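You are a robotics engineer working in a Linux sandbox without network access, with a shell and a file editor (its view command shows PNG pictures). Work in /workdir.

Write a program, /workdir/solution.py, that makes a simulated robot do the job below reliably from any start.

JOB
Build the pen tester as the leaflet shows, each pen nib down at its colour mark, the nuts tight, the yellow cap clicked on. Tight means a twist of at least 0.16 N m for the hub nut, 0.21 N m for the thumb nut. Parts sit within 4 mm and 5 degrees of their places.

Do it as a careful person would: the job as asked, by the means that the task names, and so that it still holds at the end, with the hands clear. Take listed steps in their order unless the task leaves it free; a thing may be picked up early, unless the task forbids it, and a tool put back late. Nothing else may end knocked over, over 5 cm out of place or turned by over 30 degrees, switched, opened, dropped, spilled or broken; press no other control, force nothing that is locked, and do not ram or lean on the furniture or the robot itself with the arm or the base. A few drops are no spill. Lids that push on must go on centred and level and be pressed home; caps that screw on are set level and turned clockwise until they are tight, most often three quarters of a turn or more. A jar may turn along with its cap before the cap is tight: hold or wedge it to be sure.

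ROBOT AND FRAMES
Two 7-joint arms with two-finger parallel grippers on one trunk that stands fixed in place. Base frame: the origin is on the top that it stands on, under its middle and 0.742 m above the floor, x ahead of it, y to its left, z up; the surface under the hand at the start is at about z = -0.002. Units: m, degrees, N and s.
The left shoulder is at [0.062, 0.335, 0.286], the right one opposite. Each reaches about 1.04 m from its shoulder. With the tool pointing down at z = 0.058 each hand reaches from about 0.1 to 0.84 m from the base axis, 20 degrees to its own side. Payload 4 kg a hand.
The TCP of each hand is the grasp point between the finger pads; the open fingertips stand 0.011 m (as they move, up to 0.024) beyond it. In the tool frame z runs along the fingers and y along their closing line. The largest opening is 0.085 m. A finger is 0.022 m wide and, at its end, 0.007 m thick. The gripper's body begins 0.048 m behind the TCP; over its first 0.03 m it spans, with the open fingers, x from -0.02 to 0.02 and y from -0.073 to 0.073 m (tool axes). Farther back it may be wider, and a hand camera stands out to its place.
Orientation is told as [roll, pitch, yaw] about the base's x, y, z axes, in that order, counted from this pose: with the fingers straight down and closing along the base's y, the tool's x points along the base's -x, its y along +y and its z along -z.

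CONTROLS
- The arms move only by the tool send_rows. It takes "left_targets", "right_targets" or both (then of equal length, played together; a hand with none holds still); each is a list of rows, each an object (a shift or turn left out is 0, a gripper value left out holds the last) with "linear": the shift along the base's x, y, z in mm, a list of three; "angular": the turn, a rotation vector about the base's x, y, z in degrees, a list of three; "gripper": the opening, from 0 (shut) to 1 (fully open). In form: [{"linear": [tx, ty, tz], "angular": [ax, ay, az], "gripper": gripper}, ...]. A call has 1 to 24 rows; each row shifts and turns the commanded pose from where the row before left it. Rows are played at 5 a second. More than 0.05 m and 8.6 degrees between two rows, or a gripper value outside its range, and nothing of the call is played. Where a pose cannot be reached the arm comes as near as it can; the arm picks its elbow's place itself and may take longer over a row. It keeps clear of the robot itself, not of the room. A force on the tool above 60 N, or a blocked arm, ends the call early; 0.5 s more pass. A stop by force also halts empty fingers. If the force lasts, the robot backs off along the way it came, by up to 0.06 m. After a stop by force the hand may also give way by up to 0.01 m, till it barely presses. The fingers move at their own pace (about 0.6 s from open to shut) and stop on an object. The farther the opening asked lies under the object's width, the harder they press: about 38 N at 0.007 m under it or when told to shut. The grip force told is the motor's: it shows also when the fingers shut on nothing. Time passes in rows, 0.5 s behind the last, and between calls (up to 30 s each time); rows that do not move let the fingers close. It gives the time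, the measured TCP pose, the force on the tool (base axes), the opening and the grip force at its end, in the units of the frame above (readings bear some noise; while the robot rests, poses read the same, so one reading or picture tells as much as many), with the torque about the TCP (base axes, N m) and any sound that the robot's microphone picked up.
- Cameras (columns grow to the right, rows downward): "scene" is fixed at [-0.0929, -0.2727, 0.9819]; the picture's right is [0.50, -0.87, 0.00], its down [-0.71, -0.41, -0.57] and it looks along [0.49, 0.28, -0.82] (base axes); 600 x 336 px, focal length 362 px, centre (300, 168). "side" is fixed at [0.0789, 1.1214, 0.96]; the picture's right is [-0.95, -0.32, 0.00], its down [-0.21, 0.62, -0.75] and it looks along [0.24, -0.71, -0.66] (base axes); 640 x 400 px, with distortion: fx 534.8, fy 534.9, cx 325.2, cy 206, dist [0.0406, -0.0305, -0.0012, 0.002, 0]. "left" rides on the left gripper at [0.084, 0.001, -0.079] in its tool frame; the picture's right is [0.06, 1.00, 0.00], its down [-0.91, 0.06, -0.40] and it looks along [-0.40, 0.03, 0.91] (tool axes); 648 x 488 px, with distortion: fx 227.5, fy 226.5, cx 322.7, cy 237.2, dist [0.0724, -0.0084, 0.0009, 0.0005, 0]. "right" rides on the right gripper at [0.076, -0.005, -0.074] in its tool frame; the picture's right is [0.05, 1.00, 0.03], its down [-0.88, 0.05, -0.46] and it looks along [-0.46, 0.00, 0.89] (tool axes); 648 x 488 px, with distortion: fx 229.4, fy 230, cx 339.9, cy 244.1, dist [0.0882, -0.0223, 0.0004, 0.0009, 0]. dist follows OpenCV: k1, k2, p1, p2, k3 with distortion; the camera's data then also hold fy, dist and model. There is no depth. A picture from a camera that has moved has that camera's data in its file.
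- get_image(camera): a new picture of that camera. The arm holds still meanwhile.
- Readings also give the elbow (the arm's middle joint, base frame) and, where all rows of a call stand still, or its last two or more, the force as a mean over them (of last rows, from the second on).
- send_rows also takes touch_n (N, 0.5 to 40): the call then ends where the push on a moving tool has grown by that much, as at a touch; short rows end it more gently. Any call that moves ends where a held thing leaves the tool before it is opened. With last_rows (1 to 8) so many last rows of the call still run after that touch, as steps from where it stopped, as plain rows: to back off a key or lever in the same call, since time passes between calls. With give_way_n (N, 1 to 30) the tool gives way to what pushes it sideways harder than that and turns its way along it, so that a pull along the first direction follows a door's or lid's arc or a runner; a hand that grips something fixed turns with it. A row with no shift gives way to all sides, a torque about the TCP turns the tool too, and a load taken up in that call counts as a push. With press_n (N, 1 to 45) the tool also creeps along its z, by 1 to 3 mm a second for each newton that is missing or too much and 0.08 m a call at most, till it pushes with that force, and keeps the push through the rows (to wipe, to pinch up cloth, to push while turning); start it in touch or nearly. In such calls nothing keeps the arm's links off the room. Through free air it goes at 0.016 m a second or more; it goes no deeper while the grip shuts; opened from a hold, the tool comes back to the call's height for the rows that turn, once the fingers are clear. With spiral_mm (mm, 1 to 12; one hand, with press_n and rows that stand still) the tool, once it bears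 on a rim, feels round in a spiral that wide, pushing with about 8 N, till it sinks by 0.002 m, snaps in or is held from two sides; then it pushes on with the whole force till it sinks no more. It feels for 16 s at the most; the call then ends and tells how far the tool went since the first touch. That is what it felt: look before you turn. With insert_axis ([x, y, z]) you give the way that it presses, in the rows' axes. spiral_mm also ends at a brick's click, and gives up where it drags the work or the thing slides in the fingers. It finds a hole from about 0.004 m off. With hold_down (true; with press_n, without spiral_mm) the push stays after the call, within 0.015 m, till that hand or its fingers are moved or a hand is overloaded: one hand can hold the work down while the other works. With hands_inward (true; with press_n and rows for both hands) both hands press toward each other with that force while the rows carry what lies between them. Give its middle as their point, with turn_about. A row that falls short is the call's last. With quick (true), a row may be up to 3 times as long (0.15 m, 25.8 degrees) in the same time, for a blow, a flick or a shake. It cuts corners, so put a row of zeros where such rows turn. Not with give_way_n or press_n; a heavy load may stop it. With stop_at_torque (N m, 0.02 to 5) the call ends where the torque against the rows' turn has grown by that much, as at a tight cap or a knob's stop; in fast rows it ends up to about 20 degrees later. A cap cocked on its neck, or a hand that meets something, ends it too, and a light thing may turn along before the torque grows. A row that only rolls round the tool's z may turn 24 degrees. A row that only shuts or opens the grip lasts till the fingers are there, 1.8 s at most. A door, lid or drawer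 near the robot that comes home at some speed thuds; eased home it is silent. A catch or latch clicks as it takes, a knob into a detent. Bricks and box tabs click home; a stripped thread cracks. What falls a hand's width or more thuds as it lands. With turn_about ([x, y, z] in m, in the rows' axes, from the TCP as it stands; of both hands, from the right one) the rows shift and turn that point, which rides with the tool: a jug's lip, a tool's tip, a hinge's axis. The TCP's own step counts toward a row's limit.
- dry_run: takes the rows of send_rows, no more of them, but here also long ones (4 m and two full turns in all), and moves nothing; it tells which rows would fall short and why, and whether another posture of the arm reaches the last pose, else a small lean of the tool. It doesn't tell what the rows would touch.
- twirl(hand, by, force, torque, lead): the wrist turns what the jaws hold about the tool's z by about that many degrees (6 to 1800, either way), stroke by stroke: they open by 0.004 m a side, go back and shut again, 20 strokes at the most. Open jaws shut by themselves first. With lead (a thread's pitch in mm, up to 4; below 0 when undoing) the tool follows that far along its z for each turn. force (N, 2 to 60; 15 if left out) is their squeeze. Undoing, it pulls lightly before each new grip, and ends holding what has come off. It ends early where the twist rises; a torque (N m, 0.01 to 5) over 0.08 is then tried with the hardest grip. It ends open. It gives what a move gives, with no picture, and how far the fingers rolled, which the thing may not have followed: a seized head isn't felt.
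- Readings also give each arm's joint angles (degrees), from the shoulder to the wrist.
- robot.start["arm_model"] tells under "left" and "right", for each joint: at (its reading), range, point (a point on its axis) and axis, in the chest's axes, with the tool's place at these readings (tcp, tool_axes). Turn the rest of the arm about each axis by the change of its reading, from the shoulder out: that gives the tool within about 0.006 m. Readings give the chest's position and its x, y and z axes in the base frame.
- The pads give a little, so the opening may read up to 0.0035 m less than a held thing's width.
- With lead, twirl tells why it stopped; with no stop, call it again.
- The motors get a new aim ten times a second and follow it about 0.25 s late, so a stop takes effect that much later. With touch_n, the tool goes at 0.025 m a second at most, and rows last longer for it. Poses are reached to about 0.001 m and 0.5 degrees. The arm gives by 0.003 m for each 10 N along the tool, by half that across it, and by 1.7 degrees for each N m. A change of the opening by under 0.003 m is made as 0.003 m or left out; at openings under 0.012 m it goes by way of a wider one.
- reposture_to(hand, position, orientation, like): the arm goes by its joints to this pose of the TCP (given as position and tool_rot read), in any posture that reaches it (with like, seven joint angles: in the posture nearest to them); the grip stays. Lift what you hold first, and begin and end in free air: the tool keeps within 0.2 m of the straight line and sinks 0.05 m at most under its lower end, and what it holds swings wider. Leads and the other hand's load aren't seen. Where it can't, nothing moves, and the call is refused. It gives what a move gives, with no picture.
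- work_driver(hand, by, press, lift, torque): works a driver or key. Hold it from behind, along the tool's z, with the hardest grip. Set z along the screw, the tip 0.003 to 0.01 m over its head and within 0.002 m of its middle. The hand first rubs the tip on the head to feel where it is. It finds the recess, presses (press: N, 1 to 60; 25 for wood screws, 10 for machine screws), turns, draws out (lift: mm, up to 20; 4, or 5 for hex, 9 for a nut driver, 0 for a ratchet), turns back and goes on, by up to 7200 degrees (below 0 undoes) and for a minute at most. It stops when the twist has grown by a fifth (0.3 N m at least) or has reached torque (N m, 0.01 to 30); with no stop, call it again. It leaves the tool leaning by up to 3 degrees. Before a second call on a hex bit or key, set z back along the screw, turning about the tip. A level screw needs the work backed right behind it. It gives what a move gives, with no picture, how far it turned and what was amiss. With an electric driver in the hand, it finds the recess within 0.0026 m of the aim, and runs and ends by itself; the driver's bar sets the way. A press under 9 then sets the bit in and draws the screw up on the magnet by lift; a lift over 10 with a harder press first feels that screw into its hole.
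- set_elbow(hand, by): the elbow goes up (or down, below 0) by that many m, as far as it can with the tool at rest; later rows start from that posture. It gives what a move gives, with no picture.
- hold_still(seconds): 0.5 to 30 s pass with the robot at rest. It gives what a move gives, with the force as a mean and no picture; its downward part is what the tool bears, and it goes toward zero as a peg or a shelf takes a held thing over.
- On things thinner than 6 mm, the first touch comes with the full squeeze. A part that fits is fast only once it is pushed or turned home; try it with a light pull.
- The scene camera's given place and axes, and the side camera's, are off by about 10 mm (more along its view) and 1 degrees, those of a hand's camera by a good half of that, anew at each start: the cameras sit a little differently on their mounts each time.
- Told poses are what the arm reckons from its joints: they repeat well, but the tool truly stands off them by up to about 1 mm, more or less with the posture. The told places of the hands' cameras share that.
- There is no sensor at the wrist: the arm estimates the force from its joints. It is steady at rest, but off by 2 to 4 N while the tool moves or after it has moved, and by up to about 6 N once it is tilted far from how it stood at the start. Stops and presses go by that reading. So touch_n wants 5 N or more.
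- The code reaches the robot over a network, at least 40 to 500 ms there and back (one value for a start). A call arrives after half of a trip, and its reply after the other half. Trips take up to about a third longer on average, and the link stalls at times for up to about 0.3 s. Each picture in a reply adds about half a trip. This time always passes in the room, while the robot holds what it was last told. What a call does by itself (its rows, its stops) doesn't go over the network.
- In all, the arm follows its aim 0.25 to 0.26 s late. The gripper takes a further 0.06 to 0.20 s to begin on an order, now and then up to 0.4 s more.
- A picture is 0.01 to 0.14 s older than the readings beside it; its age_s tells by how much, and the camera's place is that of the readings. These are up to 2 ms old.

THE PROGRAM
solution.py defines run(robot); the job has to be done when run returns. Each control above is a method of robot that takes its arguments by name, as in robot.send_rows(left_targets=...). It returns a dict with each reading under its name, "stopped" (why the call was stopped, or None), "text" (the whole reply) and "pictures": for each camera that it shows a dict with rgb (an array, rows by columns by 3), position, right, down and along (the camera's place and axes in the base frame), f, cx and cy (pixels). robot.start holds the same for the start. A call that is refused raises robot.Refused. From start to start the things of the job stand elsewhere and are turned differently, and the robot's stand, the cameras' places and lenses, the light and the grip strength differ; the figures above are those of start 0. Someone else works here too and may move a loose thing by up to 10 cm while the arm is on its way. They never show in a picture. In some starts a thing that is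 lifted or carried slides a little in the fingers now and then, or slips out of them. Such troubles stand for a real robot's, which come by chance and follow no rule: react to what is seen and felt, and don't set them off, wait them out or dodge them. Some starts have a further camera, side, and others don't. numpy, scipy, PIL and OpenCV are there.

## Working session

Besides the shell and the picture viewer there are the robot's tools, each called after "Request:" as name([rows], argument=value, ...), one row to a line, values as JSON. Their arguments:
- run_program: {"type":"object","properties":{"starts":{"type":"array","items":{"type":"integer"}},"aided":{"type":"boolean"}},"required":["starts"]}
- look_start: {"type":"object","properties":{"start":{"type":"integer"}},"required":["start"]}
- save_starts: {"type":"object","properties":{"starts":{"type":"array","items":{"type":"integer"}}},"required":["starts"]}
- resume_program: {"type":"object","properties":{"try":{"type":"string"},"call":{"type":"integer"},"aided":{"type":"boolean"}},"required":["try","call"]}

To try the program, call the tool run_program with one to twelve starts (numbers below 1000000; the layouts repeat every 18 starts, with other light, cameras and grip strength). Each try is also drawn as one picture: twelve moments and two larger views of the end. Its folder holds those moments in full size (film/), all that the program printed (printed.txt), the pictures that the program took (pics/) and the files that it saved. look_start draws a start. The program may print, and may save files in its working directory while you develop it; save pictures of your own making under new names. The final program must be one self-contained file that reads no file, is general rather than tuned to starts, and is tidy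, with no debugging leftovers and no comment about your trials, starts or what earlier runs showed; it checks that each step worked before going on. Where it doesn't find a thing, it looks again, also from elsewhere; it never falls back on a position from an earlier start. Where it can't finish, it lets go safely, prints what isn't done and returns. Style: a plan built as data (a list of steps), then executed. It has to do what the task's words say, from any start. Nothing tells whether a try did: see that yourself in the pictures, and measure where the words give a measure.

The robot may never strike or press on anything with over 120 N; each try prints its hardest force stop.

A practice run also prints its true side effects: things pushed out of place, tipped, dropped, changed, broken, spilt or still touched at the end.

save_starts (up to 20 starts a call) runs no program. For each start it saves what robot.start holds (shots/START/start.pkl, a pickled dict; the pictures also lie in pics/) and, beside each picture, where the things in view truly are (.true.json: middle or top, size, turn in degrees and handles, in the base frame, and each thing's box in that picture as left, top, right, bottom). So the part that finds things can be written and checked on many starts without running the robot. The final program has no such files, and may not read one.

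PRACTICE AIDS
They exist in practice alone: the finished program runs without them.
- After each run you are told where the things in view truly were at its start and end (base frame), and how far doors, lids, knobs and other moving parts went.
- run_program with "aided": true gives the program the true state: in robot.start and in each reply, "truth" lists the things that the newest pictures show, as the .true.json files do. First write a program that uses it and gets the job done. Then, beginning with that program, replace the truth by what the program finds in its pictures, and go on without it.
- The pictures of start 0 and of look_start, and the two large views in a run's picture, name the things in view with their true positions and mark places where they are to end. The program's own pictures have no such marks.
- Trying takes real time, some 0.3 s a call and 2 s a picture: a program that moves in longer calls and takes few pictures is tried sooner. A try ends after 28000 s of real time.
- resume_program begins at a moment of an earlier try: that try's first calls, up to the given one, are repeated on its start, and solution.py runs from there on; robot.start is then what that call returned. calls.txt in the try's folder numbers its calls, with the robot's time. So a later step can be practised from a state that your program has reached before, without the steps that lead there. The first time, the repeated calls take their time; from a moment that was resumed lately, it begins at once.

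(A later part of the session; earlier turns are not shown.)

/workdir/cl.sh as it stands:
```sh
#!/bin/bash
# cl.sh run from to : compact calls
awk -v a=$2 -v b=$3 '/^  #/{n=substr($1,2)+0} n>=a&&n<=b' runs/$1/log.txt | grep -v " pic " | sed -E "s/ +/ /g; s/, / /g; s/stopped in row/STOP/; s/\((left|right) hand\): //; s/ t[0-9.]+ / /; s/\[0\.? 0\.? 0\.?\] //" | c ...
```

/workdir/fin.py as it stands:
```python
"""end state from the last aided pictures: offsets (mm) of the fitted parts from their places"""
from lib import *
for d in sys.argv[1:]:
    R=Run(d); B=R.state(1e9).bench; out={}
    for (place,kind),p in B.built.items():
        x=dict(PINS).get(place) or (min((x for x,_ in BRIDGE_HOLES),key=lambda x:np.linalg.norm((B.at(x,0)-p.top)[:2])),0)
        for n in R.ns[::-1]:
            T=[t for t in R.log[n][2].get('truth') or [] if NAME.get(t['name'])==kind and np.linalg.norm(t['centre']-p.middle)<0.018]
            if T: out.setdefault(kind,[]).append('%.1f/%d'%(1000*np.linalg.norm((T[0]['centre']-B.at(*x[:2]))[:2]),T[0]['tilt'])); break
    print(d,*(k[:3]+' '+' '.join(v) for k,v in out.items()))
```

Request:
run_program(starts=[1016,1024,1034,1035,1039,1042,1043,1032,1028], aided=true)

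```text
start 1016: the program ran to its end; ended at 1717 s after 846 calls; force stops 0; side effects: none; picture: runs/028_start1016/film.png
truly, at the start (base frame, m): drive wheel middle [0.172, 0.766, 0.008], turned -82.0 degrees; thrust bearing middle [0.495, 0.062, 0.001], turned -91.0 degrees; test plate middle [0.095, 0.584, 0.007], turned -142.0 degrees; pillar middle [0.319, -0.04, 0.033], turned -81.0 degrees; pillar middle [0.399, -0.147, 0.033], turned 150.0 degrees; pen bridge middle [0.22, -0.019, 0.001], turned -79.0 degrees; guide bush middle [0.287, 0.65, 0.012], turned -166.0 degrees; test pen middle [0.364, 0.633, 0.07], turned -84.0 degrees; pen weight middle [0.253, 0.098, 0.007], turned 93.0 degrees; guide bush middle [0.292, 0.488, 0.012], turned 163.0 degrees; test pen middle [0.373, 0.578, 0.07], turned -84.0 degrees; pen weight middle [0.167, 0.16, 0.007], turned -164.0 degrees; guide bush middle [0.06, -0.07, 0.012], turned -142.0 degrees; test pen middle [0.358, 0.689, 0.07], turned -84.0 degrees; pen weight middle [0.358, 0.078, 0.007], turned -124.0 degrees; shaft cap middle [0.118, -0.013, 0.003], turned 54.0 degrees
truly, at the end (base frame, m): drive wheel middle [0.22, 0.209, 0.043], turned 94.0 degrees; thrust bearing middle [0.282, 0.304, 0.036], turned -54.0 degrees; test plate middle [0.282, 0.304, 0.055], turned 132.0 degrees; pillar middle [0.27, 0.43, 0.068], turned -15.0 degrees; pillar middle [0.295, 0.177, 0.068], turned 167.0 degrees; pen bridge middle [0.282, 0.303, 0.113], turned -84.0 degrees; guide bush middle [0.278, 0.344, 0.112], turned 89.0 degrees; test pen middle [0.275, 0.382, 0.119], turned -130.0 degrees; pen weight middle [0.276, 0.345, 0.187], turned 49.0 degrees; guide bush middle [0.288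, 0.244, 0.112], turned 99.0 degrees; test pen middle [0.278, 0.344, 0.119], turned 117.0 degrees; pen weight middle [0.286, 0.245, 0.187], turned 152.0 degrees; guide bush middle [0.275, 0.383, 0.112], turned 12.0 degrees; test pen middle [0.288, 0.244, 0.119], turned -118.0 degrees; pen weight middle [0.274, 0.381, 0.187], turned -118.0 degrees; shaft cap middle [0.22, 0.209, 0.066], turned 30.0 degrees
#279 fit cap at the shaft: the cap is no longer where it was
#479 fit thumb nut at the left stud: the thumb nut is no longer where it was
BUILT
real 1511 cpu 157

start 1024: the program ran to its end; ended at 2113 s after 951 calls; force stops 0; side effects: none; picture: runs/028_start1024/film.png
truly, at the start (base frame, m): drive wheel middle [0.359, 0.431, 0.006], turned 51.0 degrees; thrust bearing middle [0.135, -0.048, -0.001], turned -10.0 degrees; test plate middle [0.504, 0.65, 0.005], turned 104.0 degrees; pillar middle [0.145, -0.266, 0.03], turned 141.0 degrees; pillar middle [0.334, 0.0, 0.03], turned 13.0 degrees; pen bridge middle [-0.034, 0.107, -0.001], turned 50.0 degrees; guide bush middle [0.073, 0.057, 0.006], turned -125.0 degrees; test pen middle [0.635, 0.296, 0.065], turned -137.0 degrees; pen weight middle [0.24, -0.041, 0.005], turned 163.0 degrees; guide bush middle [0.631, 0.419, 0.01], turned 108.0 degrees; test pen middle [0.595, 0.259, 0.065], turned -137.0 degrees; pen weight middle [0.702, 0.279, 0.005], turned 149.0 degrees; guide bush middle [0.176, -0.089, 0.01], turned -150.0 degrees; test pen middle [0.674, 0.333, 0.065], turned -137.0 degrees; pen weight middle [0.204, 0.248, 0.005], turned 55.0 degrees; shaft cap middle [-0.024, -0.109, 0.001], turned 75.0 degrees
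truly, at the end (base frame, m): drive wheel middle [0.214, 0.154, 0.04], turned -6.0 degrees; thrust bearing middle [0.322, 0.162, 0.033], turned 13.0 degrees; test plate middle [0.323, 0.162, 0.051], turned 57.0 degrees; pillar middle [0.233, 0.078, 0.064], turned 110.0 degrees; pillar middle [0.412, 0.246, 0.064], turned 15.0 degrees; pen bridge middle [0.322, 0.162, 0.107], turned -137.0 degrees; guide bush middle [0.377, 0.215, 0.106], turned -58.0 degrees; test pen middle [0.377, 0.215, 0.113], turned 177.0 degrees; pen weight middle [0.353, 0.19, 0.178], turned -174.0 degrees; guide bush middle [0.351, 0.189, 0.106], turned 115.0 degrees; test pen middle [0.351, 0.19, 0.113], turned 176.0 degrees; pen weight middle [0.378, 0.216, 0.178], turned -92.0 degrees; guide bush middle [0.28, 0.122, 0.106], turned -94.0 degrees; test pen middle [0.28, 0.122, 0.113], turned -163.0 degrees; pen weight middle [0.283, 0.122, 0.178], turned 48.0 degrees; shaft cap middle [0.214, 0.154, 0.062], turned 67.0 degrees
#706 fit bush at the green mark: the bush is no longer where it was
#898 fit weight at the red mark: the weight slipped out of the fingers
BUILT
real 1833 cpu 288

start 1034: the program ran to its end; ended at 1625 s after 766 calls; force stops 0; side effects: none; picture: runs/028_start1034/film.png
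truly, at the start (base frame, m): drive wheel middle [0.172, 0.766, 0.008], turned -82.0 degrees; thrust bearing middle [0.495, 0.062, 0.001], turned -91.0 degrees; test plate middle [0.095, 0.584, 0.007], turned -142.0 degrees; pillar middle [0.319, -0.04, 0.033], turned -81.0 degrees; pillar middle [0.399, -0.147, 0.033], turned 150.0 degrees; pen bridge middle [0.22, -0.019, 0.001], turned -79.0 degrees; guide bush middle [0.287, 0.65, 0.012], turned -166.0 degrees; test pen middle [0.364, 0.633, 0.07], turned -84.0 degrees; pen weight middle [0.253, 0.098, 0.007], turned 93.0 degrees; guide bush middle [0.292, 0.488, 0.012], turned 163.0 degrees; test pen middle [0.373, 0.578, 0.07], turned -84.0 degrees; pen weight middle [0.167, 0.16, 0.007], turned -164.0 degrees; guide bush middle [0.06, -0.07, 0.012], turned -142.0 degrees; test pen middle [0.358, 0.689, 0.07], turned -84.0 degrees; pen weight middle [0.358, 0.078, 0.007], turned -124.0 degrees; shaft cap middle [0.118, -0.013, 0.003], turned 54.0 degrees
truly, at the end (base frame, m): drive wheel middle [0.22, 0.209, 0.043], turned 120.0 degrees; thrust bearing middle [0.282, 0.303, 0.036], turned -87.0 degrees; test plate middle [0.283, 0.303, 0.055], turned 132.0 degrees; pillar middle [0.27, 0.43, 0.068], turned 78.0 degrees; pillar middle [0.295, 0.177, 0.068], turned -166.0 degrees; pen bridge middle [0.283, 0.304, 0.113], turned -84.0 degrees; guide bush middle [0.279, 0.345, 0.112], turned 88.0 degrees; test pen middle [0.275, 0.383, 0.119], turned -133.0 degrees; pen weight middle [0.279, 0.347, 0.187], turned 62.0 degrees; guide bush middle [0.288, 0.244, 0.112], turned 98.0 degrees; test pen middle [0.279, 0.345, 0.119], turned -89.0 degrees; pen weight middle [0.288, 0.245, 0.187], turned 153.0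 degrees; guide bush middle [0.275, 0.383, 0.112], turned 15.0 degrees; test pen middle [0.288, 0.244, 0.119], turned -87.0 degrees; pen weight middle [0.276, 0.384, 0.187], turned -88.0 degrees; shaft cap middle [0.22, 0.209, 0.066], turned 51.0 degrees
#128 fit wheel at the shaft: the wheel is no longer where it was
#711 fit weight at the blue mark: the weight slipped out of the fingers
BUILT
real 1404 cpu 97

start 1035: the program ran to its end; ended at 1576 s after 729 calls; force stops 0; side effects: none; picture: runs/028_start1035/film.png
truly, at the start (base frame, m): drive wheel middle [0.797, 0.64, 0.01], turned 153.0 degrees; thrust bearing middle [0.19, -0.053, 0.003], turned 109.0 degrees; test plate middle [0.482, 0.53, 0.009], turned -16.0 degrees; pillar middle [0.295, -0.064, 0.036], turned 121.0 degrees; pillar middle [0.336, -0.239, 0.036], turned -125.0 degrees; pen bridge middle [0.219, 0.186, 0.003], turned -126.0 degrees; guide bush middle [0.37, 0.042, 0.015], turned -19.0 degrees; test pen middle [0.765, 0.362, 0.074], turned -136.0 degrees; pen weight middle [0.41, -0.021, 0.009], turned -76.0 degrees; guide bush middle [0.217, -0.121, 0.015], turned -147.0 degrees; test pen middle [0.724, 0.322, 0.074], turned -136.0 degrees; pen weight middle [0.28, -0.008, 0.009], turned 169.0 degrees; guide bush middle [0.797, 0.491, 0.015], turned -84.0 degrees; test pen middle [0.807, 0.403, 0.074], turned -136.0 degrees; pen weight middle [0.109, -0.165, 0.009], turned 161.0 degrees; shaft cap middle [0.633, 0.41, 0.005], turned 136.0 degrees
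truly, at the end (base frame, m): drive wheel middle [0.34, 0.213, 0.047], turned -12.0 degrees; thrust bearing middle [0.455, 0.224, 0.04], turned -148.0 degrees; test plate middle [0.456, 0.224, 0.059], turned -72.0 degrees; pillar middle [0.55, 0.314, 0.073], turned 136.0 degrees; pillar middle [0.361, 0.132, 0.073], turned -151.0 degrees; pen bridge middle [0.455, 0.223, 0.118], turned -136.0 degrees; guide bush middle [0.411, 0.18, 0.117], turned -17.0 degrees; test pen middle [0.513, 0.28, 0.124], turned -92.0 degrees; pen weight middle [0.412, 0.179, 0.194], turned -42.0 degrees; guide bush middle [0.485, 0.253, 0.117], turned -134.0 degrees; test pen middle [0.485, 0.253, 0.124], turned -121.0 degrees; pen weight middle [0.487, 0.255, 0.194], turned -168.0 degrees; guide bush middle [0.513, 0.28, 0.117], turned -54.0 degrees; test pen middle [0.411, 0.18, 0.124], turned -111.0 degrees; pen weight middle [0.511, 0.278, 0.194], turned -164.0 degrees; shaft cap middle [0.339, 0.213, 0.07], turned 130.0 degrees
#132 fit wheel at the shaft: the wheel is no longer where it was
#581 fit bush at the red mark: the fingers did not get hold of the bush
BUILT
real 1469 cpu 102

start 1039: the program ran to its end; ended at 1614 s after 790 calls; force stops 0; side effects: none; picture: runs/028_start1039/film.png
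truly, at the start (base frame, m): drive wheel middle [0.424, -0.256, 0.007], turned -152.0 degrees; thrust bearing middle [0.483, -0.098, 0.0], turned -89.0 degrees; test plate middle [0.39, 0.534, 0.006], turned 1.0 degrees; pillar middle [0.264, 0.077, 0.03], turned -150.0 degrees; pillar middle [0.18, 0.066, 0.03], turned 51.0 degrees; pen bridge middle [0.131, 0.23, 0.0], turned 81.0 degrees; guide bush middle [0.22, -0.071, 0.01], turned -96.0 degrees; test pen middle [0.518, 0.523, 0.064], turned -104.0 degrees; pen weight middle [0.208, 0.594, 0.006], turned -121.0 degrees; guide bush middle [0.319, -0.083, 0.01], turned -48.0 degrees; test pen middle [0.505, 0.472, 0.064], turned -104.0 degrees; pen weight middle [0.471, -0.041, 0.006], turned 139.0 degrees; guide bush middle [0.468, 0.393, 0.01], turned -132.0 degrees; test pen middle [0.53, 0.574, 0.064], turned -104.0 degrees; pen weight middle [0.241, -0.015, 0.006], turned -1.0 degrees; shaft cap middle [0.52, 0.664, 0.002], turned 139.0 degrees
truly, at the end (base frame, m): drive wheel middle [0.243, 0.177, 0.04], turned -125.0 degrees; thrust bearing middle [0.327, 0.241, 0.033], turned -85.0 degrees; test plate middle [0.327, 0.24, 0.05], turned -93.0 degrees; pillar middle [0.356, 0.356, 0.063], turned -51.0 degrees; pillar middle [0.299, 0.125, 0.063], turned 46.0 degrees; pen bridge middle [0.328, 0.241, 0.105], turned -104.0 degrees; guide bush middle [0.346, 0.313, 0.104], turned 30.0 degrees; test pen middle [0.346, 0.313, 0.11], turned -147.0 degrees; pen weight middle [0.347, 0.315, 0.173], turned -116.0 degrees; guide bush middle [0.337, 0.278, 0.104], turned -21.0 degrees; test pen middle [0.337, 0.278, 0.11], turned -108.0 degrees; pen weight middle [0.338, 0.279, 0.173], turned 164.0 degrees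; guide bush middle [0.314, 0.187, 0.104], turned 156.0 degrees; test pen middle [0.314, 0.187, 0.11], turned -139.0 degrees; pen weight middle [0.315, 0.189, 0.173], turned 36.0 degrees; shaft cap middle [0.243, 0.177, 0.061], turned 35.0 degrees
#100 fit bearing at the spindle: the bearing is no longer where it was
#396 fit bridge at the spindle: the bridge slipped out of the fingers
BUILT
real 1445 cpu 107

start 1042: the program ran to its end; ended at 1994 s after 1026 calls; force stops 0; side effects: none; picture: runs/028_start1042/film.png
truly, at the start (base frame, m): drive wheel middle [0.36, 0.43, 0.006], turned 51.0 degrees; thrust bearing middle [0.135, -0.048, -0.001], turned -10.0 degrees; test plate middle [0.504, 0.65, 0.005], turned 104.0 degrees; pillar middle [0.145, -0.266, 0.03], turned 141.0 degrees; pillar middle [0.334, 0.0, 0.03], turned 13.0 degrees; pen bridge middle [-0.034, 0.107, -0.001], turned 50.0 degrees; guide bush middle [0.073, 0.057, 0.006], turned -125.0 degrees; test pen middle [0.635, 0.296, 0.065], turned -137.0 degrees; pen weight middle [0.24, -0.041, 0.005], turned 163.0 degrees; guide bush middle [0.631, 0.419, 0.01], turned 108.0 degrees; test pen middle [0.595, 0.259, 0.065], turned -137.0 degrees; pen weight middle [0.702, 0.279, 0.005], turned 149.0 degrees; guide bush middle [0.176, -0.089, 0.01], turned -150.0 degrees; test pen middle [0.674, 0.333, 0.065], turned -137.0 degrees; pen weight middle [0.204, 0.248, 0.005], turned 55.0 degrees; shaft cap middle [-0.024, -0.109, 0.001], turned 75.0 degrees
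truly, at the end (base frame, m): drive wheel middle [0.214, 0.154, 0.04], turned 5.0 degrees; thrust bearing middle [0.322, 0.162, 0.033], turned -6.0 degrees; test plate middle [0.323, 0.162, 0.051], turned 28.0 degrees; pillar middle [0.233, 0.078, 0.064], turned 104.0 degrees; pillar middle [0.411, 0.246, 0.064], turned 56.0 degrees; pen bridge middle [0.322, 0.162, 0.107], turned -137.0 degrees; guide bush middle [0.378, 0.214, 0.106], turned -163.0 degrees; test pen middle [0.379, 0.215, 0.113], turned 169.0 degrees; pen weight middle [0.349, 0.189, 0.178], turned 166.0 degrees; guide bush middle [0.351, 0.189, 0.106], turned 31.0 degrees; test pen middle [0.35, 0.189, 0.113], turned 176.0 degrees; pen weight middle [0.38, 0.216, 0.178], turned 71.0 degrees; guide bush middle [0.281, 0.122, 0.106], turned -146.0 degrees; test pen middle [0.281, 0.122, 0.113], turned 176.0 degrees; pen weight middle [0.283, 0.122, 0.178], turned 38.0 degrees; shaft cap middle [0.214, 0.154, 0.062], turned 69.0 degrees
#112 survey: need at least one array to concatenate
#548 fit bridge at the spindle: the bridge is no longer where it was
BUILT
real 1816 cpu 288

start 1043: the program ran to its end; ended at 1417 s after 667 calls; force stops 0; side effects: none; picture: runs/028_start1043/film.png
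truly, at the start (base frame, m): drive wheel middle [0.523, -0.32, 0.005], turned 169.0 degrees; thrust bearing middle [0.555, -0.75, -0.003], turned -165.0 degrees; test plate middle [0.261, 0.138, 0.004], turned -162.0 degrees; pillar middle [0.535, -0.579, 0.031], turned 167.0 degrees; pillar middle [0.369, -0.806, 0.031], turned -45.0 degrees; pen bridge middle [0.19, -0.681, -0.003], turned -124.0 degrees; guide bush middle [0.202, -0.158, 0.009], turned 91.0 degrees; test pen middle [0.417, 0.082, 0.069], turned -78.0 degrees; pen weight middle [0.128, 0.012, 0.004], turned -71.0 degrees; guide bush middle [0.175, -0.32, 0.009], turned 64.0 degrees; test pen middle [0.43, 0.025, 0.069], turned -78.0 degrees; pen weight middle [0.416, -0.666, 0.004], turned 20.0 degrees; guide bush middle [0.496, -0.157, 0.009], turned -153.0 degrees; test pen middle [0.404, 0.14, 0.069], turned -78.0 degrees; pen weight middle [0.156, -0.406, 0.004], turned -61.0 degrees; shaft cap middle [0.207, -0.239, -0.001], turned -95.0 degrees
truly, at the end (base frame, m): drive wheel middle [0.319, -0.36, 0.042], turned -178.0 degrees; thrust bearing middle [0.372, -0.254, 0.035], turned -52.0 degrees; test plate middle [0.372, -0.255, 0.054], turned 161.0 degrees; pillar middle [0.344, -0.124, 0.068], turned 170.0 degrees; pillar middle [0.401, -0.385, 0.068], turned 47.0 degrees; pen bridge middle [0.372, -0.254, 0.114], turned -78.0 degrees; guide bush middle [0.363, -0.213, 0.113], turned 73.0 degrees; test pen middle [0.355, -0.172, 0.121], turned -62.0 degrees; pen weight middle [0.365, -0.212, 0.192], turned 41.0 degrees; guide bush middle [0.355, -0.173, 0.113], turned -50.0 degrees; test pen middle [0.364, -0.213, 0.121], turned -95.0 degrees; guide bush middle [0.386, -0.315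, 0.113], turned 140.0 degrees; test pen middle [0.386, -0.316, 0.121], turned -175.0 degrees; pen weight middle [0.385, -0.316, 0.192], turned 1.0 degrees; shaft cap middle [0.319, -0.36, 0.065], turned -1.0 degrees; hub nut middle [0.372, -0.254, 0.075], turned -35.0 degrees
BUILT
real 1296 cpu 92

start 1032: the program ran to its end; ended at 1876 s after 911 calls; force stops 0; side effects: none; picture: runs/028_start1032/film.png
truly, at the start (base frame, m): drive wheel middle [0.541, -0.032, 0.008], turned -72.0 degrees; thrust bearing middle [0.453, -0.158, 0.001], turned -9.0 degrees; test plate middle [0.07, 0.523, 0.007], turned 6.0 degrees; pillar middle [0.359, -0.099, 0.032], turned 14.0 degrees; pillar middle [0.409, -0.247, 0.032], turned 112.0 degrees; pen bridge middle [0.156, 0.01, 0.001], turned -108.0 degrees; guide bush middle [0.277, 0.057, 0.012], turned 48.0 degrees; test pen middle [0.502, 0.587, 0.066], turned -95.0 degrees; pen weight middle [0.37, 0.739, 0.007], turned 127.0 degrees; guide bush middle [0.295, 0.669, 0.012], turned 115.0 degrees; test pen middle [0.497, 0.534, 0.066], turned -95.0 degrees; pen weight middle [0.454, 0.103, 0.007], turned 115.0 degrees; guide bush middle [0.224, 0.386, 0.012], turned -180.0 degrees; test pen middle [0.507, 0.639, 0.066], turned -95.0 degrees; pen weight middle [0.363, -0.206, 0.007], turned -94.0 degrees; shaft cap middle [0.265, 0.422, 0.003], turned 93.0 degrees
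truly, at the end (base frame, m): drive wheel middle [0.283, 0.204, 0.042], turned -65.0 degrees; thrust bearing middle [0.357, 0.279, 0.035], turned -14.0 degrees; test plate middle [0.357, 0.279, 0.052], turned -70.0 degrees; pillar middle [0.368, 0.399, 0.065], turned 15.0 degrees; pillar middle [0.346, 0.161, 0.065], turned 120.0 degrees; pen bridge middle [0.357, 0.279, 0.107], turned -95.0 degrees; guide bush middle [0.361, 0.317, 0.106], turned 79.0 degrees; test pen middle [0.365, 0.354, 0.112], turned -119.0 degrees; pen weight middle [0.364, 0.316, 0.176], turned 18.0 degrees; guide bush middle [0.365, 0.354, 0.106], turned 120.0 degrees; test pen middle [0.361, 0.317, 0.112], turned -141.0 degrees; pen weight middle [0.353, 0.225, 0.176], turned 100.0 degrees; guide bush middle [0.352, 0.223, 0.106], turned 167.0 degrees; test pen middle [0.352, 0.224, 0.112], turned -98.0 degrees; pen weight middle [0.366, 0.354, 0.176], turned -137.0 degrees; shaft cap middle [0.283, 0.204, 0.063], turned 30.0 degrees
#423 fit pillar at the left stud: the pillar slipped out of the fingers
#448 fit pillar at the left stud: the pillar slipped out of the fingers
#857 fit weight at the red mark: the weight slipped out of the fingers
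BUILT
real 1735 cpu 245

start 1028: the program ran to its end; ended at 1878 s after 900 calls; force stops 0; side effects: none; picture: runs/028_start1028/film.png
truly, at the start (base frame, m): drive wheel middle [0.461, 0.003, 0.012], turned -7.0 degrees; thrust bearing middle [0.427, -0.138, 0.005], turned 96.0 degrees; test plate middle [0.111, 0.517, 0.011], turned -120.0 degrees; pillar middle [0.34, 0.105, 0.038], turned -3.0 degrees; pillar middle [0.44, 0.154, 0.038], turned -34.0 degrees; pen bridge middle [0.206, 0.005, 0.005], turned -98.0 degrees; guide bush middle [0.322, -0.083, 0.016], turned -111.0 degrees; test pen middle [0.468, 0.623, 0.078], turned -94.0 degrees; pen weight middle [0.178, 0.236, 0.011], turned 39.0 degrees; guide bush middle [0.572, 0.632, 0.016], turned -80.0 degrees; test pen middle [0.467, 0.563, 0.078], turned -94.0 degrees; pen weight middle [0.323, 0.554, 0.011], turned -17.0 degrees; guide bush middle [0.454, 0.842, 0.016], turned 123.0 degrees; test pen middle [0.472, 0.682, 0.078], turned -94.0 degrees; pen weight middle [0.103, -0.037, 0.011], turned 28.0 degrees; shaft cap middle [0.335, 0.044, 0.007], turned -107.0 degrees
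truly, at the end (base frame, m): drive wheel middle [0.248, 0.225, 0.05], turned 49.0 degrees; thrust bearing middle [0.331, 0.313, 0.042], turned 122.0 degrees; test plate middle [0.33, 0.312, 0.062], turned 173.0 degrees; pillar middle [0.32, 0.178, 0.076], turned 2.0 degrees; pillar middle [0.341, 0.447, 0.076], turned 11.0 degrees; pen bridge middle [0.33, 0.312, 0.123], turned -95.0 degrees; guide bush middle [0.334, 0.355, 0.122], turned -86.0 degrees; test pen middle [0.336, 0.395, 0.129], turned -149.0 degrees; pen weight middle [0.324, 0.248, 0.201], turned 20.0 degrees; guide bush middle [0.325, 0.249, 0.122], turned -95.0 degrees; test pen middle [0.333, 0.354, 0.129], turned -139.0 degrees; pen weight middle [0.336, 0.393, 0.201], turned 118.0 degrees; guide bush middle [0.337, 0.396, 0.122], turned 119.0 degrees; test pen middle [0.325, 0.248, 0.129], turned -151.0 degrees; pen weight middle [0.333, 0.353, 0.201], turned 104.0 degrees; shaft cap middle [0.248, 0.226, 0.073], turned -92.0 degrees
#166 fit cap at the shaft: the cap is the other way round
#690 fit weight at the green mark: the weight did not go down to its place
#700 fit weight at the green mark: the weight is no longer where it was
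#724 fit weight at the green mark: the weight did not go down to its place
#735 fit weight at the green mark: the weight is no longer where it was
#756 fit weight at the green mark: the weight did not go down to its place
#778 fit weight at the green mark: the weight did not go down to its place
#788 fit weight at the green mark: the weight is no longer where it was
#862 fit weight at the red mark: the weight is no longer where it was
BUILT
real 1778 cpu 141
```

```bash
cd /workdir && grep -n -B3 -A25 "need at least" runs/028_start1042/log.txt | cut -c1-160 | grep -v "^\S*\s*[~^]*$" | head -40; ./cl.sh 028_start1028 672 702 210 | head -70
```

```text
111-  #110 t197.2 r 7 [-55.5  55.1   0. ] [85.0]  -> [-0.0683, -0.0919, 0.2784] [-0.1, -15.1, 61.1] F[1.0, -1.8, -0.2] M-0.01 w0.0851 g0.1 q[122, -7, -11, 120, 
112-  #111 t201.2 r 13 [-366.7   81.2    0. ] [85.0]  -> [-0.4338, -0.0106, 0.2791] [-0.3, -14.9, 90.0] F[0.3, -1.1, -0.5] M-0.13 w0.0851 g0.0 q[144, 36, -19, 6
113-  #112 pic right
114:survey: need at least one array to concatenate
115-Traceback (most recent call last):
116-  File "solution.py", line 2098, in carry_out
117-    getattr(self, step.action)(*filter(None, step[1:]))
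119-  File "solution.py", line 1864, in survey
120-    bench.measure_base(close)
122-  File "solution.py", line 1177, in measure_base
123-    found, quality = fit_outline(views, outline, found, spread, (4, 3, 2, 1.5, 1))
125-  File "solution.py", line 420, in fit_outline
126-    weight = np.concatenate([edge[2] * free for edge, free in zip(edges, clear)])
127:ValueError: need at least one array to concatenate
129-===== Step(action='survey', part=None, place=None) try 1 call 112
130-  #113 t233.2 r 3 [ 0.   0.  80.9]   -> [-0.4346, -0.0105, 0.3597] [-0.2, -14.9, 90.0] F[0.7, -1.3, 0.7] M-0.16 w0.0851 g0.1 q[146, 36, -18, 51, 25, 90, 110
131-  #114 t237.1 r 17 [479.8 -90.6   0.9]   -> [0.0461, -0.1015, 0.3602] [0.1, -5.1, 47.6] F[0.3, 0.9, 0.4] M0.02 w0.0851 g0.1 q[104, -14, 4, 109, 5, 82, 127] 
132-  #115 t239.7 r 10 [249.6 -78.2   0.5]   -> [0.2957, -0.1796, 0.3611] [0.1, 0.1, -7.3] F[-1.6, 0.5, 0.7] M-0.11 w0.0851 g0.0 q[83, -8, 44, 102, 6, 84, 133] 
133-  #116 t242.7 r reposture_to    -> [0.2956, -0.1793, 0.361] [0.0, 0.0, -7.3] F[-0.3, 0.0, 0.5] M-0.25 w0.0851 g0.1 q[34, -4, 1, 101, 0, 84, 140] 
134-  #117 t245.7 l 12 [  64.7 -128.6   -2.9]   -> [0.1895, 0.4428, 0.3668] [-0.1, -0.2, 172.8] F[-0.6, -0.2, -0.6] M0.16 w0.0851 g0.0 q[-51, -20, -6, 111, -2, 
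135-  #118 t248.2 l 10 [  46.1 -104.9   -2.3]   -> [0.2354, 0.3376, 0.3645] [0.1, -0.2, 95.8] F[-0.1, 0.2, -0.8] M0.02 w0.0851 g0.0 q[-25, -20, -13, 110, -4, 89
136-  #119 t251.2 l 12 [  59.6 -158.5   -3.4]   -> [0.2953, 0.1792, 0.3617] [0.1, 0.2, 7.4] F[-0.5, -1.0, -1.8] M0.05 w0.0851 g0.1 q[2, -4, -27, 100, -2, 84, 14
137-  #120 t253.4 l reposture_to    -> [0.2952, 0.1802, 0.3616] [0.0, 0.2, 7.6] F[-1.0, -0.8, -0.9] M0.08 w0.0851 g0.0 q[28, -4, -3, 101, 0, 84, 141] 
138-  #121 pic right
139-  #122 t256.0 r 9 [-35.8  49.4  13. ]   -> [0.2596, -0.1297, 0.3741] [-0.1, 24.1, -54.1] F[-0.7, -0.8, -0.1] M-0.15 w0.0851 g0.1 q[27, -3, 7, 102, -23, 88, 
140-  #123 pic right
141-  #124 t258.5 r 9 [ 30.  -80.   -9.7]   -> [0.2897, -0.21, 0.3649] [0.1, -11.8, -100.8] F[0.2, 0.9, 0.7] M-0.09 w0.0851 g0.1 q[28, -1, -8, 98, 8, 92, 42] 
142-  #125 pic right
143-  #126 t261.0 r 9 [57.2 63.5  9.7]   -> [0.3471, -0.1467, 0.3743] [-0.1, 23.8, -147.6] F[1.1, 0.3, 0.6] M-0.29 w0.0851 g0.0 q[20, -13, -9, 110, -4, 59, 5] 
144-  #127 pic right
145-  #128 t263.5 r 9 [-81.6 -25.3  -9.7]   -> [0.2647, -0.1718, 0.3649] [-0.1, -12.0, 165.7] F[-0.2, -1.4, 0.9] M-0.05 w0.0851 g0.0 q[12, -1, -15, 98, -8, 92, 
146-  #129 pic right
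147-  #130 t266.0 r 9 [ 60.1 -60.8   9.7]   -> [0.3259, -0.2319, 0.3746] [-0.2, 24.3, 118.9] F[0.3, 1.1, 1.1] M-0.14 w0.0851 g0.0 q[13, -2, -31, 101, 22, 88, -1
148-  #131 t268.2 r reposture_to    -> [0.3246, -0.233, 0.3746] [-0.2, 24.3, 119.0] F[0.1, -0.3, 0.8] M-0.09 w0.0851 g0.1 q[39, -3, -7, 102, 23, 88, -108] 
149-  #132 pic right
150-  #133 t270.9 r 9 [-29.9  53.2 -13. ]   -> [0.2952, -0.1797, 0.3617] [0.2, 0.0, 72.7] F[0.1, 0.7, 0.3] M-0.25 w0.0851 g0.0 q[31, -4, -1, 101, 0, 84, -139] 
151-  #134 pic right
152-  #135 pic left
 #672 r 20 [ 131.9 -521.5 51.5] -> [0.5172 -0.2771 0.3165] [0.2 0.2 -65.8] F[-1.9 2.7 -0.3] M-0.17 w0.0404 g0.0 q[9 21 4 79 -2 80 109] 
 #673 r 20 [-296.8 -244.9 54.2] -> [0.2208 -0.5207 0.3697] [0.2 -0.1 -129.9] F[-1.2 2.0 -0.4] M-0.05 w0.0404 g0.1 q[-16 -11 26 104 5 86 92] 
 #674 r reposture_to -> [0.2212 -0.5215 0.3701] [0.1 -0.2 -129.8] F[-1.7 2.7 0.2] M-0.19 w0.0404 g0.0 q[-51 -9 -1 103 0 86 100] 
 #675 l 19 [ 266.8 -57.3 -242. ] [44.0] -> [0.3917 0.5134 0.1273] [-0.1 0.2 -30.1] F[-3.2 -1.2 -0.8] M0.05 w0.0445 g0.0 q[-42 25 -18 114 11 43 -132] 
 locate weight [0.4 0.4 0. ] 0.52
 #677 l 7 [-68.8 40.4 -60. ] -> [0.3222 0.5543 0.0679] [0.0 -0.1 -30.1] F[0.1 0.3 -1.1] M-0.11 w0.0445 g0.1 q[-52 30 -14 124 15 28 -124] 
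 locate weight [ 0.9 -0.6 -0. ] 0.37
 #679 l 9 [ 0. 0. -40.] {'touch_n': 10} -> [0.3223 0.5549 0.0277] [0.0 0.0 -30.1] F[-0.3 -1.2 0.4] M0.0 w0.0445 g0.1 q[-48 35 -10 125 16 21 -125] 
 #680 l 1 [0.0] -> [0.3223 0.555 0.0279] [0.0 0.0 -30.1] F[0.0 -0.8 0.3] M0.0 w0.0296 g38.5 q[-48 35 -10 125 16 21 -126] 
 #681 l 2 [ 0. 0. 12.] -> [0.3223 0.5552 0.0403] [0.0 0.0 -30.0] F[-0.8 -1.0 -2.1] M-0.03 w0.0296 g38.8 q[-50 34 -12 125 18 23 -126] 
 #682 l 22 [ -4.8 -384.6 209.7] -> [0.3173 0.1699 0.2497] [-0.1 -0.1 -94.3] F[-0.3 -0.2 -2.0] M-0.04 w0.0296 g38.6 q[-18 8 -55 113 7 63 -125] 
 #683 l reposture_to -> [0.3184 0.1704 0.2491] [0.2 0.2 -94.8] F[-0.5 0.7 -3.6] M-0.05 w0.0296 g38.8 q[28 4 -4 114 1 62 -118] 
 locate green pen 0.0
 grip ('TRUE' [-0.0 -0.4 -0.0] 0)
 #685 l 6 [ 6.3 79.7 -5. ] -> [0.3243 0.2505 0.2447] [0.1 0.0 -94.4] F[-0.3 -1.2 -2.2] M0.02 w0.0296 g38.6 q[20 0 3 119 0 61 -102] 
 grip ('TRUE' [-2.9 0.9 26.6] 1)
 #687 l 2 [ 0. 0. -7.] -> [0.326 0.2492 0.2425] [0.3 0.0 -94.4] F[-0.6 -0.9 10.9] M0.06 w0.0296 g39.0 q[20 0 3 119 0 60 -102] 
 #688 l 9 [ -1.8 0.5 -24.3] {'touch_n': 8} -> [0.3263 0.2497 0.2425] [-0.4 0.0 -94.4] F[-0.6 -1.1 0.5] M-0.04 w0.0296 g39.0 q[20 1 3 119 0 61 -102] ["STOP 4 the force on the tool changed by as much as was asked
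 short 25.3
 #689 l 1 [-2.1 0. 0. ] -> [0.3233 0.2491 0.2425] [0.3 0.0 -95.0] F[0.4 -1.9 -0.7] M-0.05 w0.0296 g38.4 q[20 0 3 120 0 60 -102] 
 #690 l 4 [ 0. 0. 17.] -> [0.3234 0.2495 0.2597] [0.3 0.0 -94.9] F[0.3 -1.3 -3.4] M-0.02 w0.0296 g38.7 q[20 -1 3 117 0 64 -102] 
fit weight at the green mark: the weight did not go down to its place
===== Step(action='fit' part='weight' place='green mark') try 1 call 690
 #691 l 2 [ 0. 0. 12.] -> [0.3233 0.2491 0.2714] [-0.4 0.0 -94.9] F[0.2 -0.2 -4.3] M-0.25 w0.0296 g38.7 q[20 -2 3 115 0 67 -102] 
 #692 l 9 [ 71.2 -75.9 17.9] -> [0.3953 0.1732 0.2888] [-0.3 0.0 -149.7] F[-1.2 -0.8 -2.0] M0.07 w0.0296 g38.7 q[23 10 -3 99 1 71 -56] 
 #693 l 16 [ 64.8 -127.6 -240. ] -> [0.46 0.0461 0.0491] [-0.2 0.2 140.1] F[-1.1 -0.8 -1.9] M-0.09 w0.0296 g39.2 q[27 43 -12 96 13 41 -7] 
 SLID 15.5
 grip ('TRUE' [-0.2 0.7 -26.3] 1)
 #695 l 3 [0.1 0. 8.5] -> [0.4598 0.0458 0.0581] [-0.1 0.2 140.1] F[-1.0 -0.2 -2.2] M-0.21 w0.0296 g38.9 q[27 42 -13 96 13 43 -6] 
 #696 l 4 [-0.3 0.2 -7. ] {'touch_n': 8} -> [0.4594 0.0462 0.0508] [-0.2 0.1 140.1] F[-1.6 0.3 -1.2] M-0.06 w0.0296 g39.4 q[27 43 -12 96 13 42 -6] 
 short -2.3
 #697 l 1 [40.0] -> [0.4596 0.0461 0.0509] [-0.2 -0.4 140.1] F[-1.7 0.0 0.4] M0.01 w0.0396 g0.1 q[28 44 -12 96 13 43 -6] 
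 #698 l 5 [ 0. 0. 40.] -> [0.4593 0.0461 0.0915] [-0.2 -0.3 140.1] F[-0.8 0.4 -1.9] M-0.12 w0.0396 g0.0 q[27 40 -14 94 12 48 -6] 
 move total 28.8
 MOVE left [ 0.459 0.0462 0.028 120. 0. ] 0 [ 0.3242 0.2492 0.2173 165.4537 0. ] 0
 #699 l 6 [-40.3 69.4 6.5] [44.0] -> [0.4185 0.1153 0.0972] [0.0 0.2 119.8] F[-0.6 -1.0 -0.6] M0.0 w0.0436 g0.1 q[17 33 -20 109 16 41 14] 
 locate weight [5. 3. 0.] 0.11
fit weight at the green mark: the weight is no longer where it was
===== Step(action='fit' part='weight' place='green mark') try 2 call 700
 #701 l 7 [-28. 44.3 107.3] [85.0] -> [0.3914 0.1599 0.2049] [0.0 15.2 119.7] F[-1.6 -2.9 -0.9] M0.15 w0.0852 g0.1 q[-10 11 -34 120 -5 39 42] 
 #702 l reposture_to -> [0.391 0.16 0.205] [0.2 15.0 120.2] F[-1.0 -2.4 -0.9] M0.13 w0.0852 g0.0 q[17 9 -2 120 -15 41 51] 
```

View /workdir/runs/028_start1043/film.png

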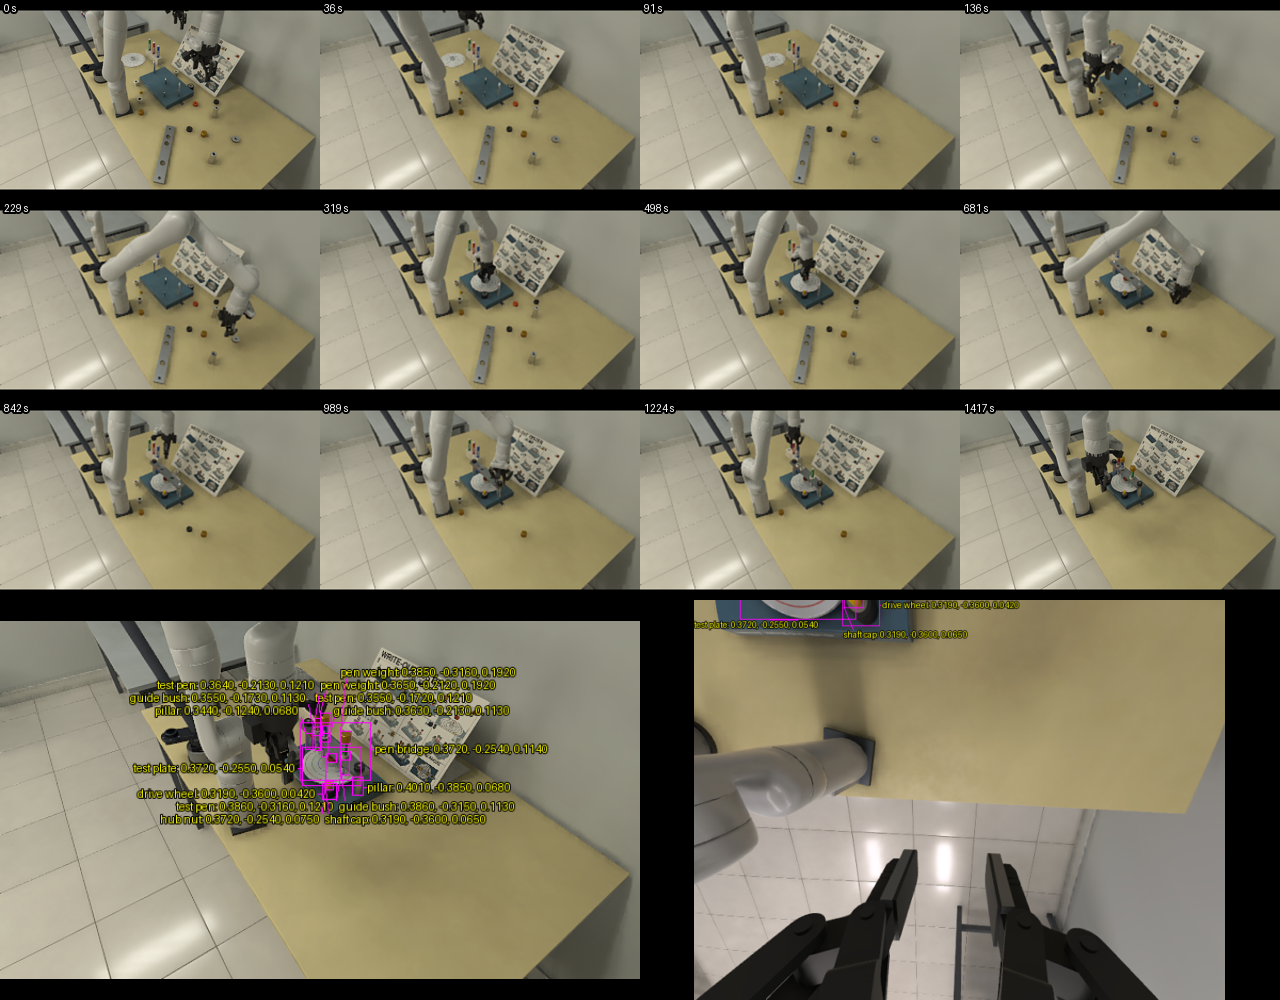

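```bash
cd /workdir && python3 fin.py 028_start1043 | tail -5 | cut -c1-400; ./cl.sh 028_start1028 640 672 170 | grep -v reposture | head -70
```

```text
028_start1043 bea 0.6/0 whe 0.5/0 pla 0.6/0 cap 0.5/0 pil 1.3/0 0.5/0 bri 0.6/0 bus 1.2/0 0.6/0 1.4/0 pen 0.7/1 1.6/1 1.9/2 wei 0.3/1 2.7/1 3.6/2
 #640 l 2 [ 0. 0. -7.] -> [0.3367 0.3965 0.288] [-0.1 1.1 -74.6] F[-0.3 0.1 -0.9] M-0.07 w0.0168 g38.5 q[-10 -1 3 112 1 70 -93] 
 #641 l 24 [ -0.7 -0.6 -91.2] {'touch_n': 8} -> [0.3357 0.3956 0.1977] [0.2 1.8 -74.6] F[-1.2 1.1 1.5] M0.11 w0.0168 g39.0 q[-9 5 3 124 2 51 -95] 
 short -1.1
 #642 l 1 [27.0] -> [0.3357 0.3959 0.1965] [0.1 1.8 -74.6] F[-1.0 1.0 -1.2] M0.06 w0.0264 g0.1 q[-9 5 3 124 2 51 -95] 
 #643 l 5 [ 0.3 -0.9 40. ] -> [0.3359 0.3946 0.2369] [0.2 1.8 -74.6] F[-0.9 -0.1 -2.1] M-0.16 w0.0264 g0.1 q[-9 2 3 119 2 59 -95] 
 #645 l 4 [ 15.9 -57.8 30. ] -> [0.3521 0.3364 0.2671] [0.0 1.7 -74.6] F[0.0 -0.8 -3.0] M0.04 w0.0264 g0.1 q[-3 1 -3 113 2 66 -106] 
 locate red pen [ 1.2 -1.4 1.8] 0.49
===== Step(action='fit' part='weight' place='green mark') try 0 call 646
 move total 31.6
 MOVE right [ 0.1776 0.2358 0.028 10. 0. ] 0 [ 0.3242 0.2492 0.2173 -4.5463 0. ] 0
 #647 l 15 [-227.1 234.7 103.1] -> [0.1243 0.5712 0.3702] [0.0 -0.1 -4.9] F[-2.1 -1.2 -1.5] M-0.06 w0.0264 g0.1 q[-39 -11 29 104 5 86 -108] 
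 #649 r 21 [254.9 264. 0. ] [44.0] -> [0.4753 -0.2567 0.3702] [0.1 0.1 -61.7] F[-2.2 2.0 0.8] M-0.07 w0.0439 g0.0 q[-9 17 -27 77 8 88 101] 
 #650 r 24 [-238.9 503.7 -138.3] [44.0] -> [0.2366 0.2459 0.232] [-0.1 0.2 10.0] F[-1.9 2.7 0.1] M-0.17 w0.0439 g0.1 q[57 49 -40 54 29 86 101] 
 #651 r 3 [ 0. 0. -103.7] -> [0.2367 0.2463 0.1282] [-0.1 0.2 10.0] F[-0.5 1.6 -0.2] M-0.08 w0.0439 g0.1 q[56 54 -38 64 32 72 98] 
 locate weight [ 1.1 -0.6 0. ] 0.4
 #653 r 7 -> [0.2367 0.2465 0.1282] [-0.1 0.0 -35.0] F[-2.4 2.7 -0.9] M-0.2 w0.0439 g0.1 q[60 52 -28 64 23 69 58] 
 #655 r 6 [-58. -11. -60.] -> [0.1786 0.2349 0.0683] [-0.1 -0.1 10.3] F[-2.1 1.6 0.7] M-0.2 w0.0439 g0.1 q[71 51 -13 75 13 56 103] 
 locate weight [ 0.8 1. -0. ] 0.36
 #657 r 9 [ 0. 0. -40.] {'touch_n': 10} -> [0.1784 0.2345 0.0276] [-0.1 0.0 10.1] F[-0.6 2.8 1.5] M-0.01 w0.0439 g0.0 q[72 54 -12 76 12 51 103] 
 #658 r 1 [0.0] -> [0.1785 0.2349 0.0283] [-0.1 -0.1 10.1] F[-1.2 3.2 0.9] M0.05 w0.03 g38.4 q[72 54 -12 76 12 51 103] 
 #659 r 2 [ 0. 0. 12.] -> [0.1788 0.2353 0.0401] [0.0 -0.1 10.1] F[-1.0 0.9 -1.7] M-0.17 w0.03 g39.0 q[72 53 -12 76 12 52 103] 
 #660 r 24 [156.9 -76.1 210.2] -> [0.3358 0.1596 0.2497] [0.0 0.1 -4.4] F[-2.1 1.8 -2.2] M-0.04 w0.03 g38.3 q[55 38 -11 64 7 79 111] 
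 #661 r 3 [48.1 85.4 0. ] -> [0.3834 0.245 0.2509] [0.0 0.1 -4.5] F[-1.5 2.4 -3.0] M-0.07 w0.03 g38.7 q[58 56 -10 27 8 97 113] 
 locate green pen [2.1 1. 0. ] 0.47
 grip ('TRUE' [1.6 -0.1 0.4] 0)
 #663 r 4 [-57.7 5.7 -5. ] -> [0.3259 0.2499 0.2455] [0.0 0.0 -4.5] F[-2.6 2.5 -2.0] M-0.19 w0.03 g38.3 q[62 51 -10 39 8 90 107] 
 grip ('TRUE' [1.1 0.0 -0.1] 0)
 #665 r 2 [ 0. 0. -7.] -> [0.3262 0.2504 0.2379] [0.0 0.1 -4.4] F[-1.2 2.9 -0.9] M-0.07 w0.03 g38.8 q[62 51 -10 40 8 89 107] 
 #666 r 6 [ -0.2 -0.2 -19.3] {'touch_n': 8} -> [0.326 0.2506 0.219] [0.0 0.1 -4.4] F[-2.8 2.2 -1.2] M-0.05 w0.03 g38.4 q[62 51 -11 44 8 86 107] 
 short 1.4
 #667 r 1 [40.0] -> [0.3257 0.2498 0.2188] [-0.1 -0.3 -4.9] F[-1.3 2.1 0.2] M-0.06 w0.0404 g0.0 q[62 51 -10 44 8 86 106] 
 #668 r 4 [-0.1 0. 40. ] -> [0.3258 0.2499 0.2593] [0.0 -0.3 -4.8] F[-1.9 2.3 -0.8] M0.04 w0.0404 g0.1 q[62 51 -10 37 8 93 107] 
 #670 r 4 [59.8 -5. 5. ] -> [0.3856 0.2452 0.2646] [0.0 -0.2 -4.9] F[-1.5 3.4 0.3] M-0.06 w0.0404 g0.0 q[59 57 -10 23 9 100 113] 
 locate weight [-1.8 -2.8 3.9] 0.46
 move total 32.6
 MOVE left [ 0.3222 0.5542 0.028 -30. 0. ] 0 [ 0.3242 0.2492 0.2173 -94.5463 0. ] 0
 #672 r 20 [ 131.9 -521.5 51.5] -> [0.5172 -0.2771 0.3165] [0.2 0.2 -65.8] F[-1.9 2.7 -0.3] M-0.17 w0.0404 g0.0 q[9 21 4 79 -2 80 109] 
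```

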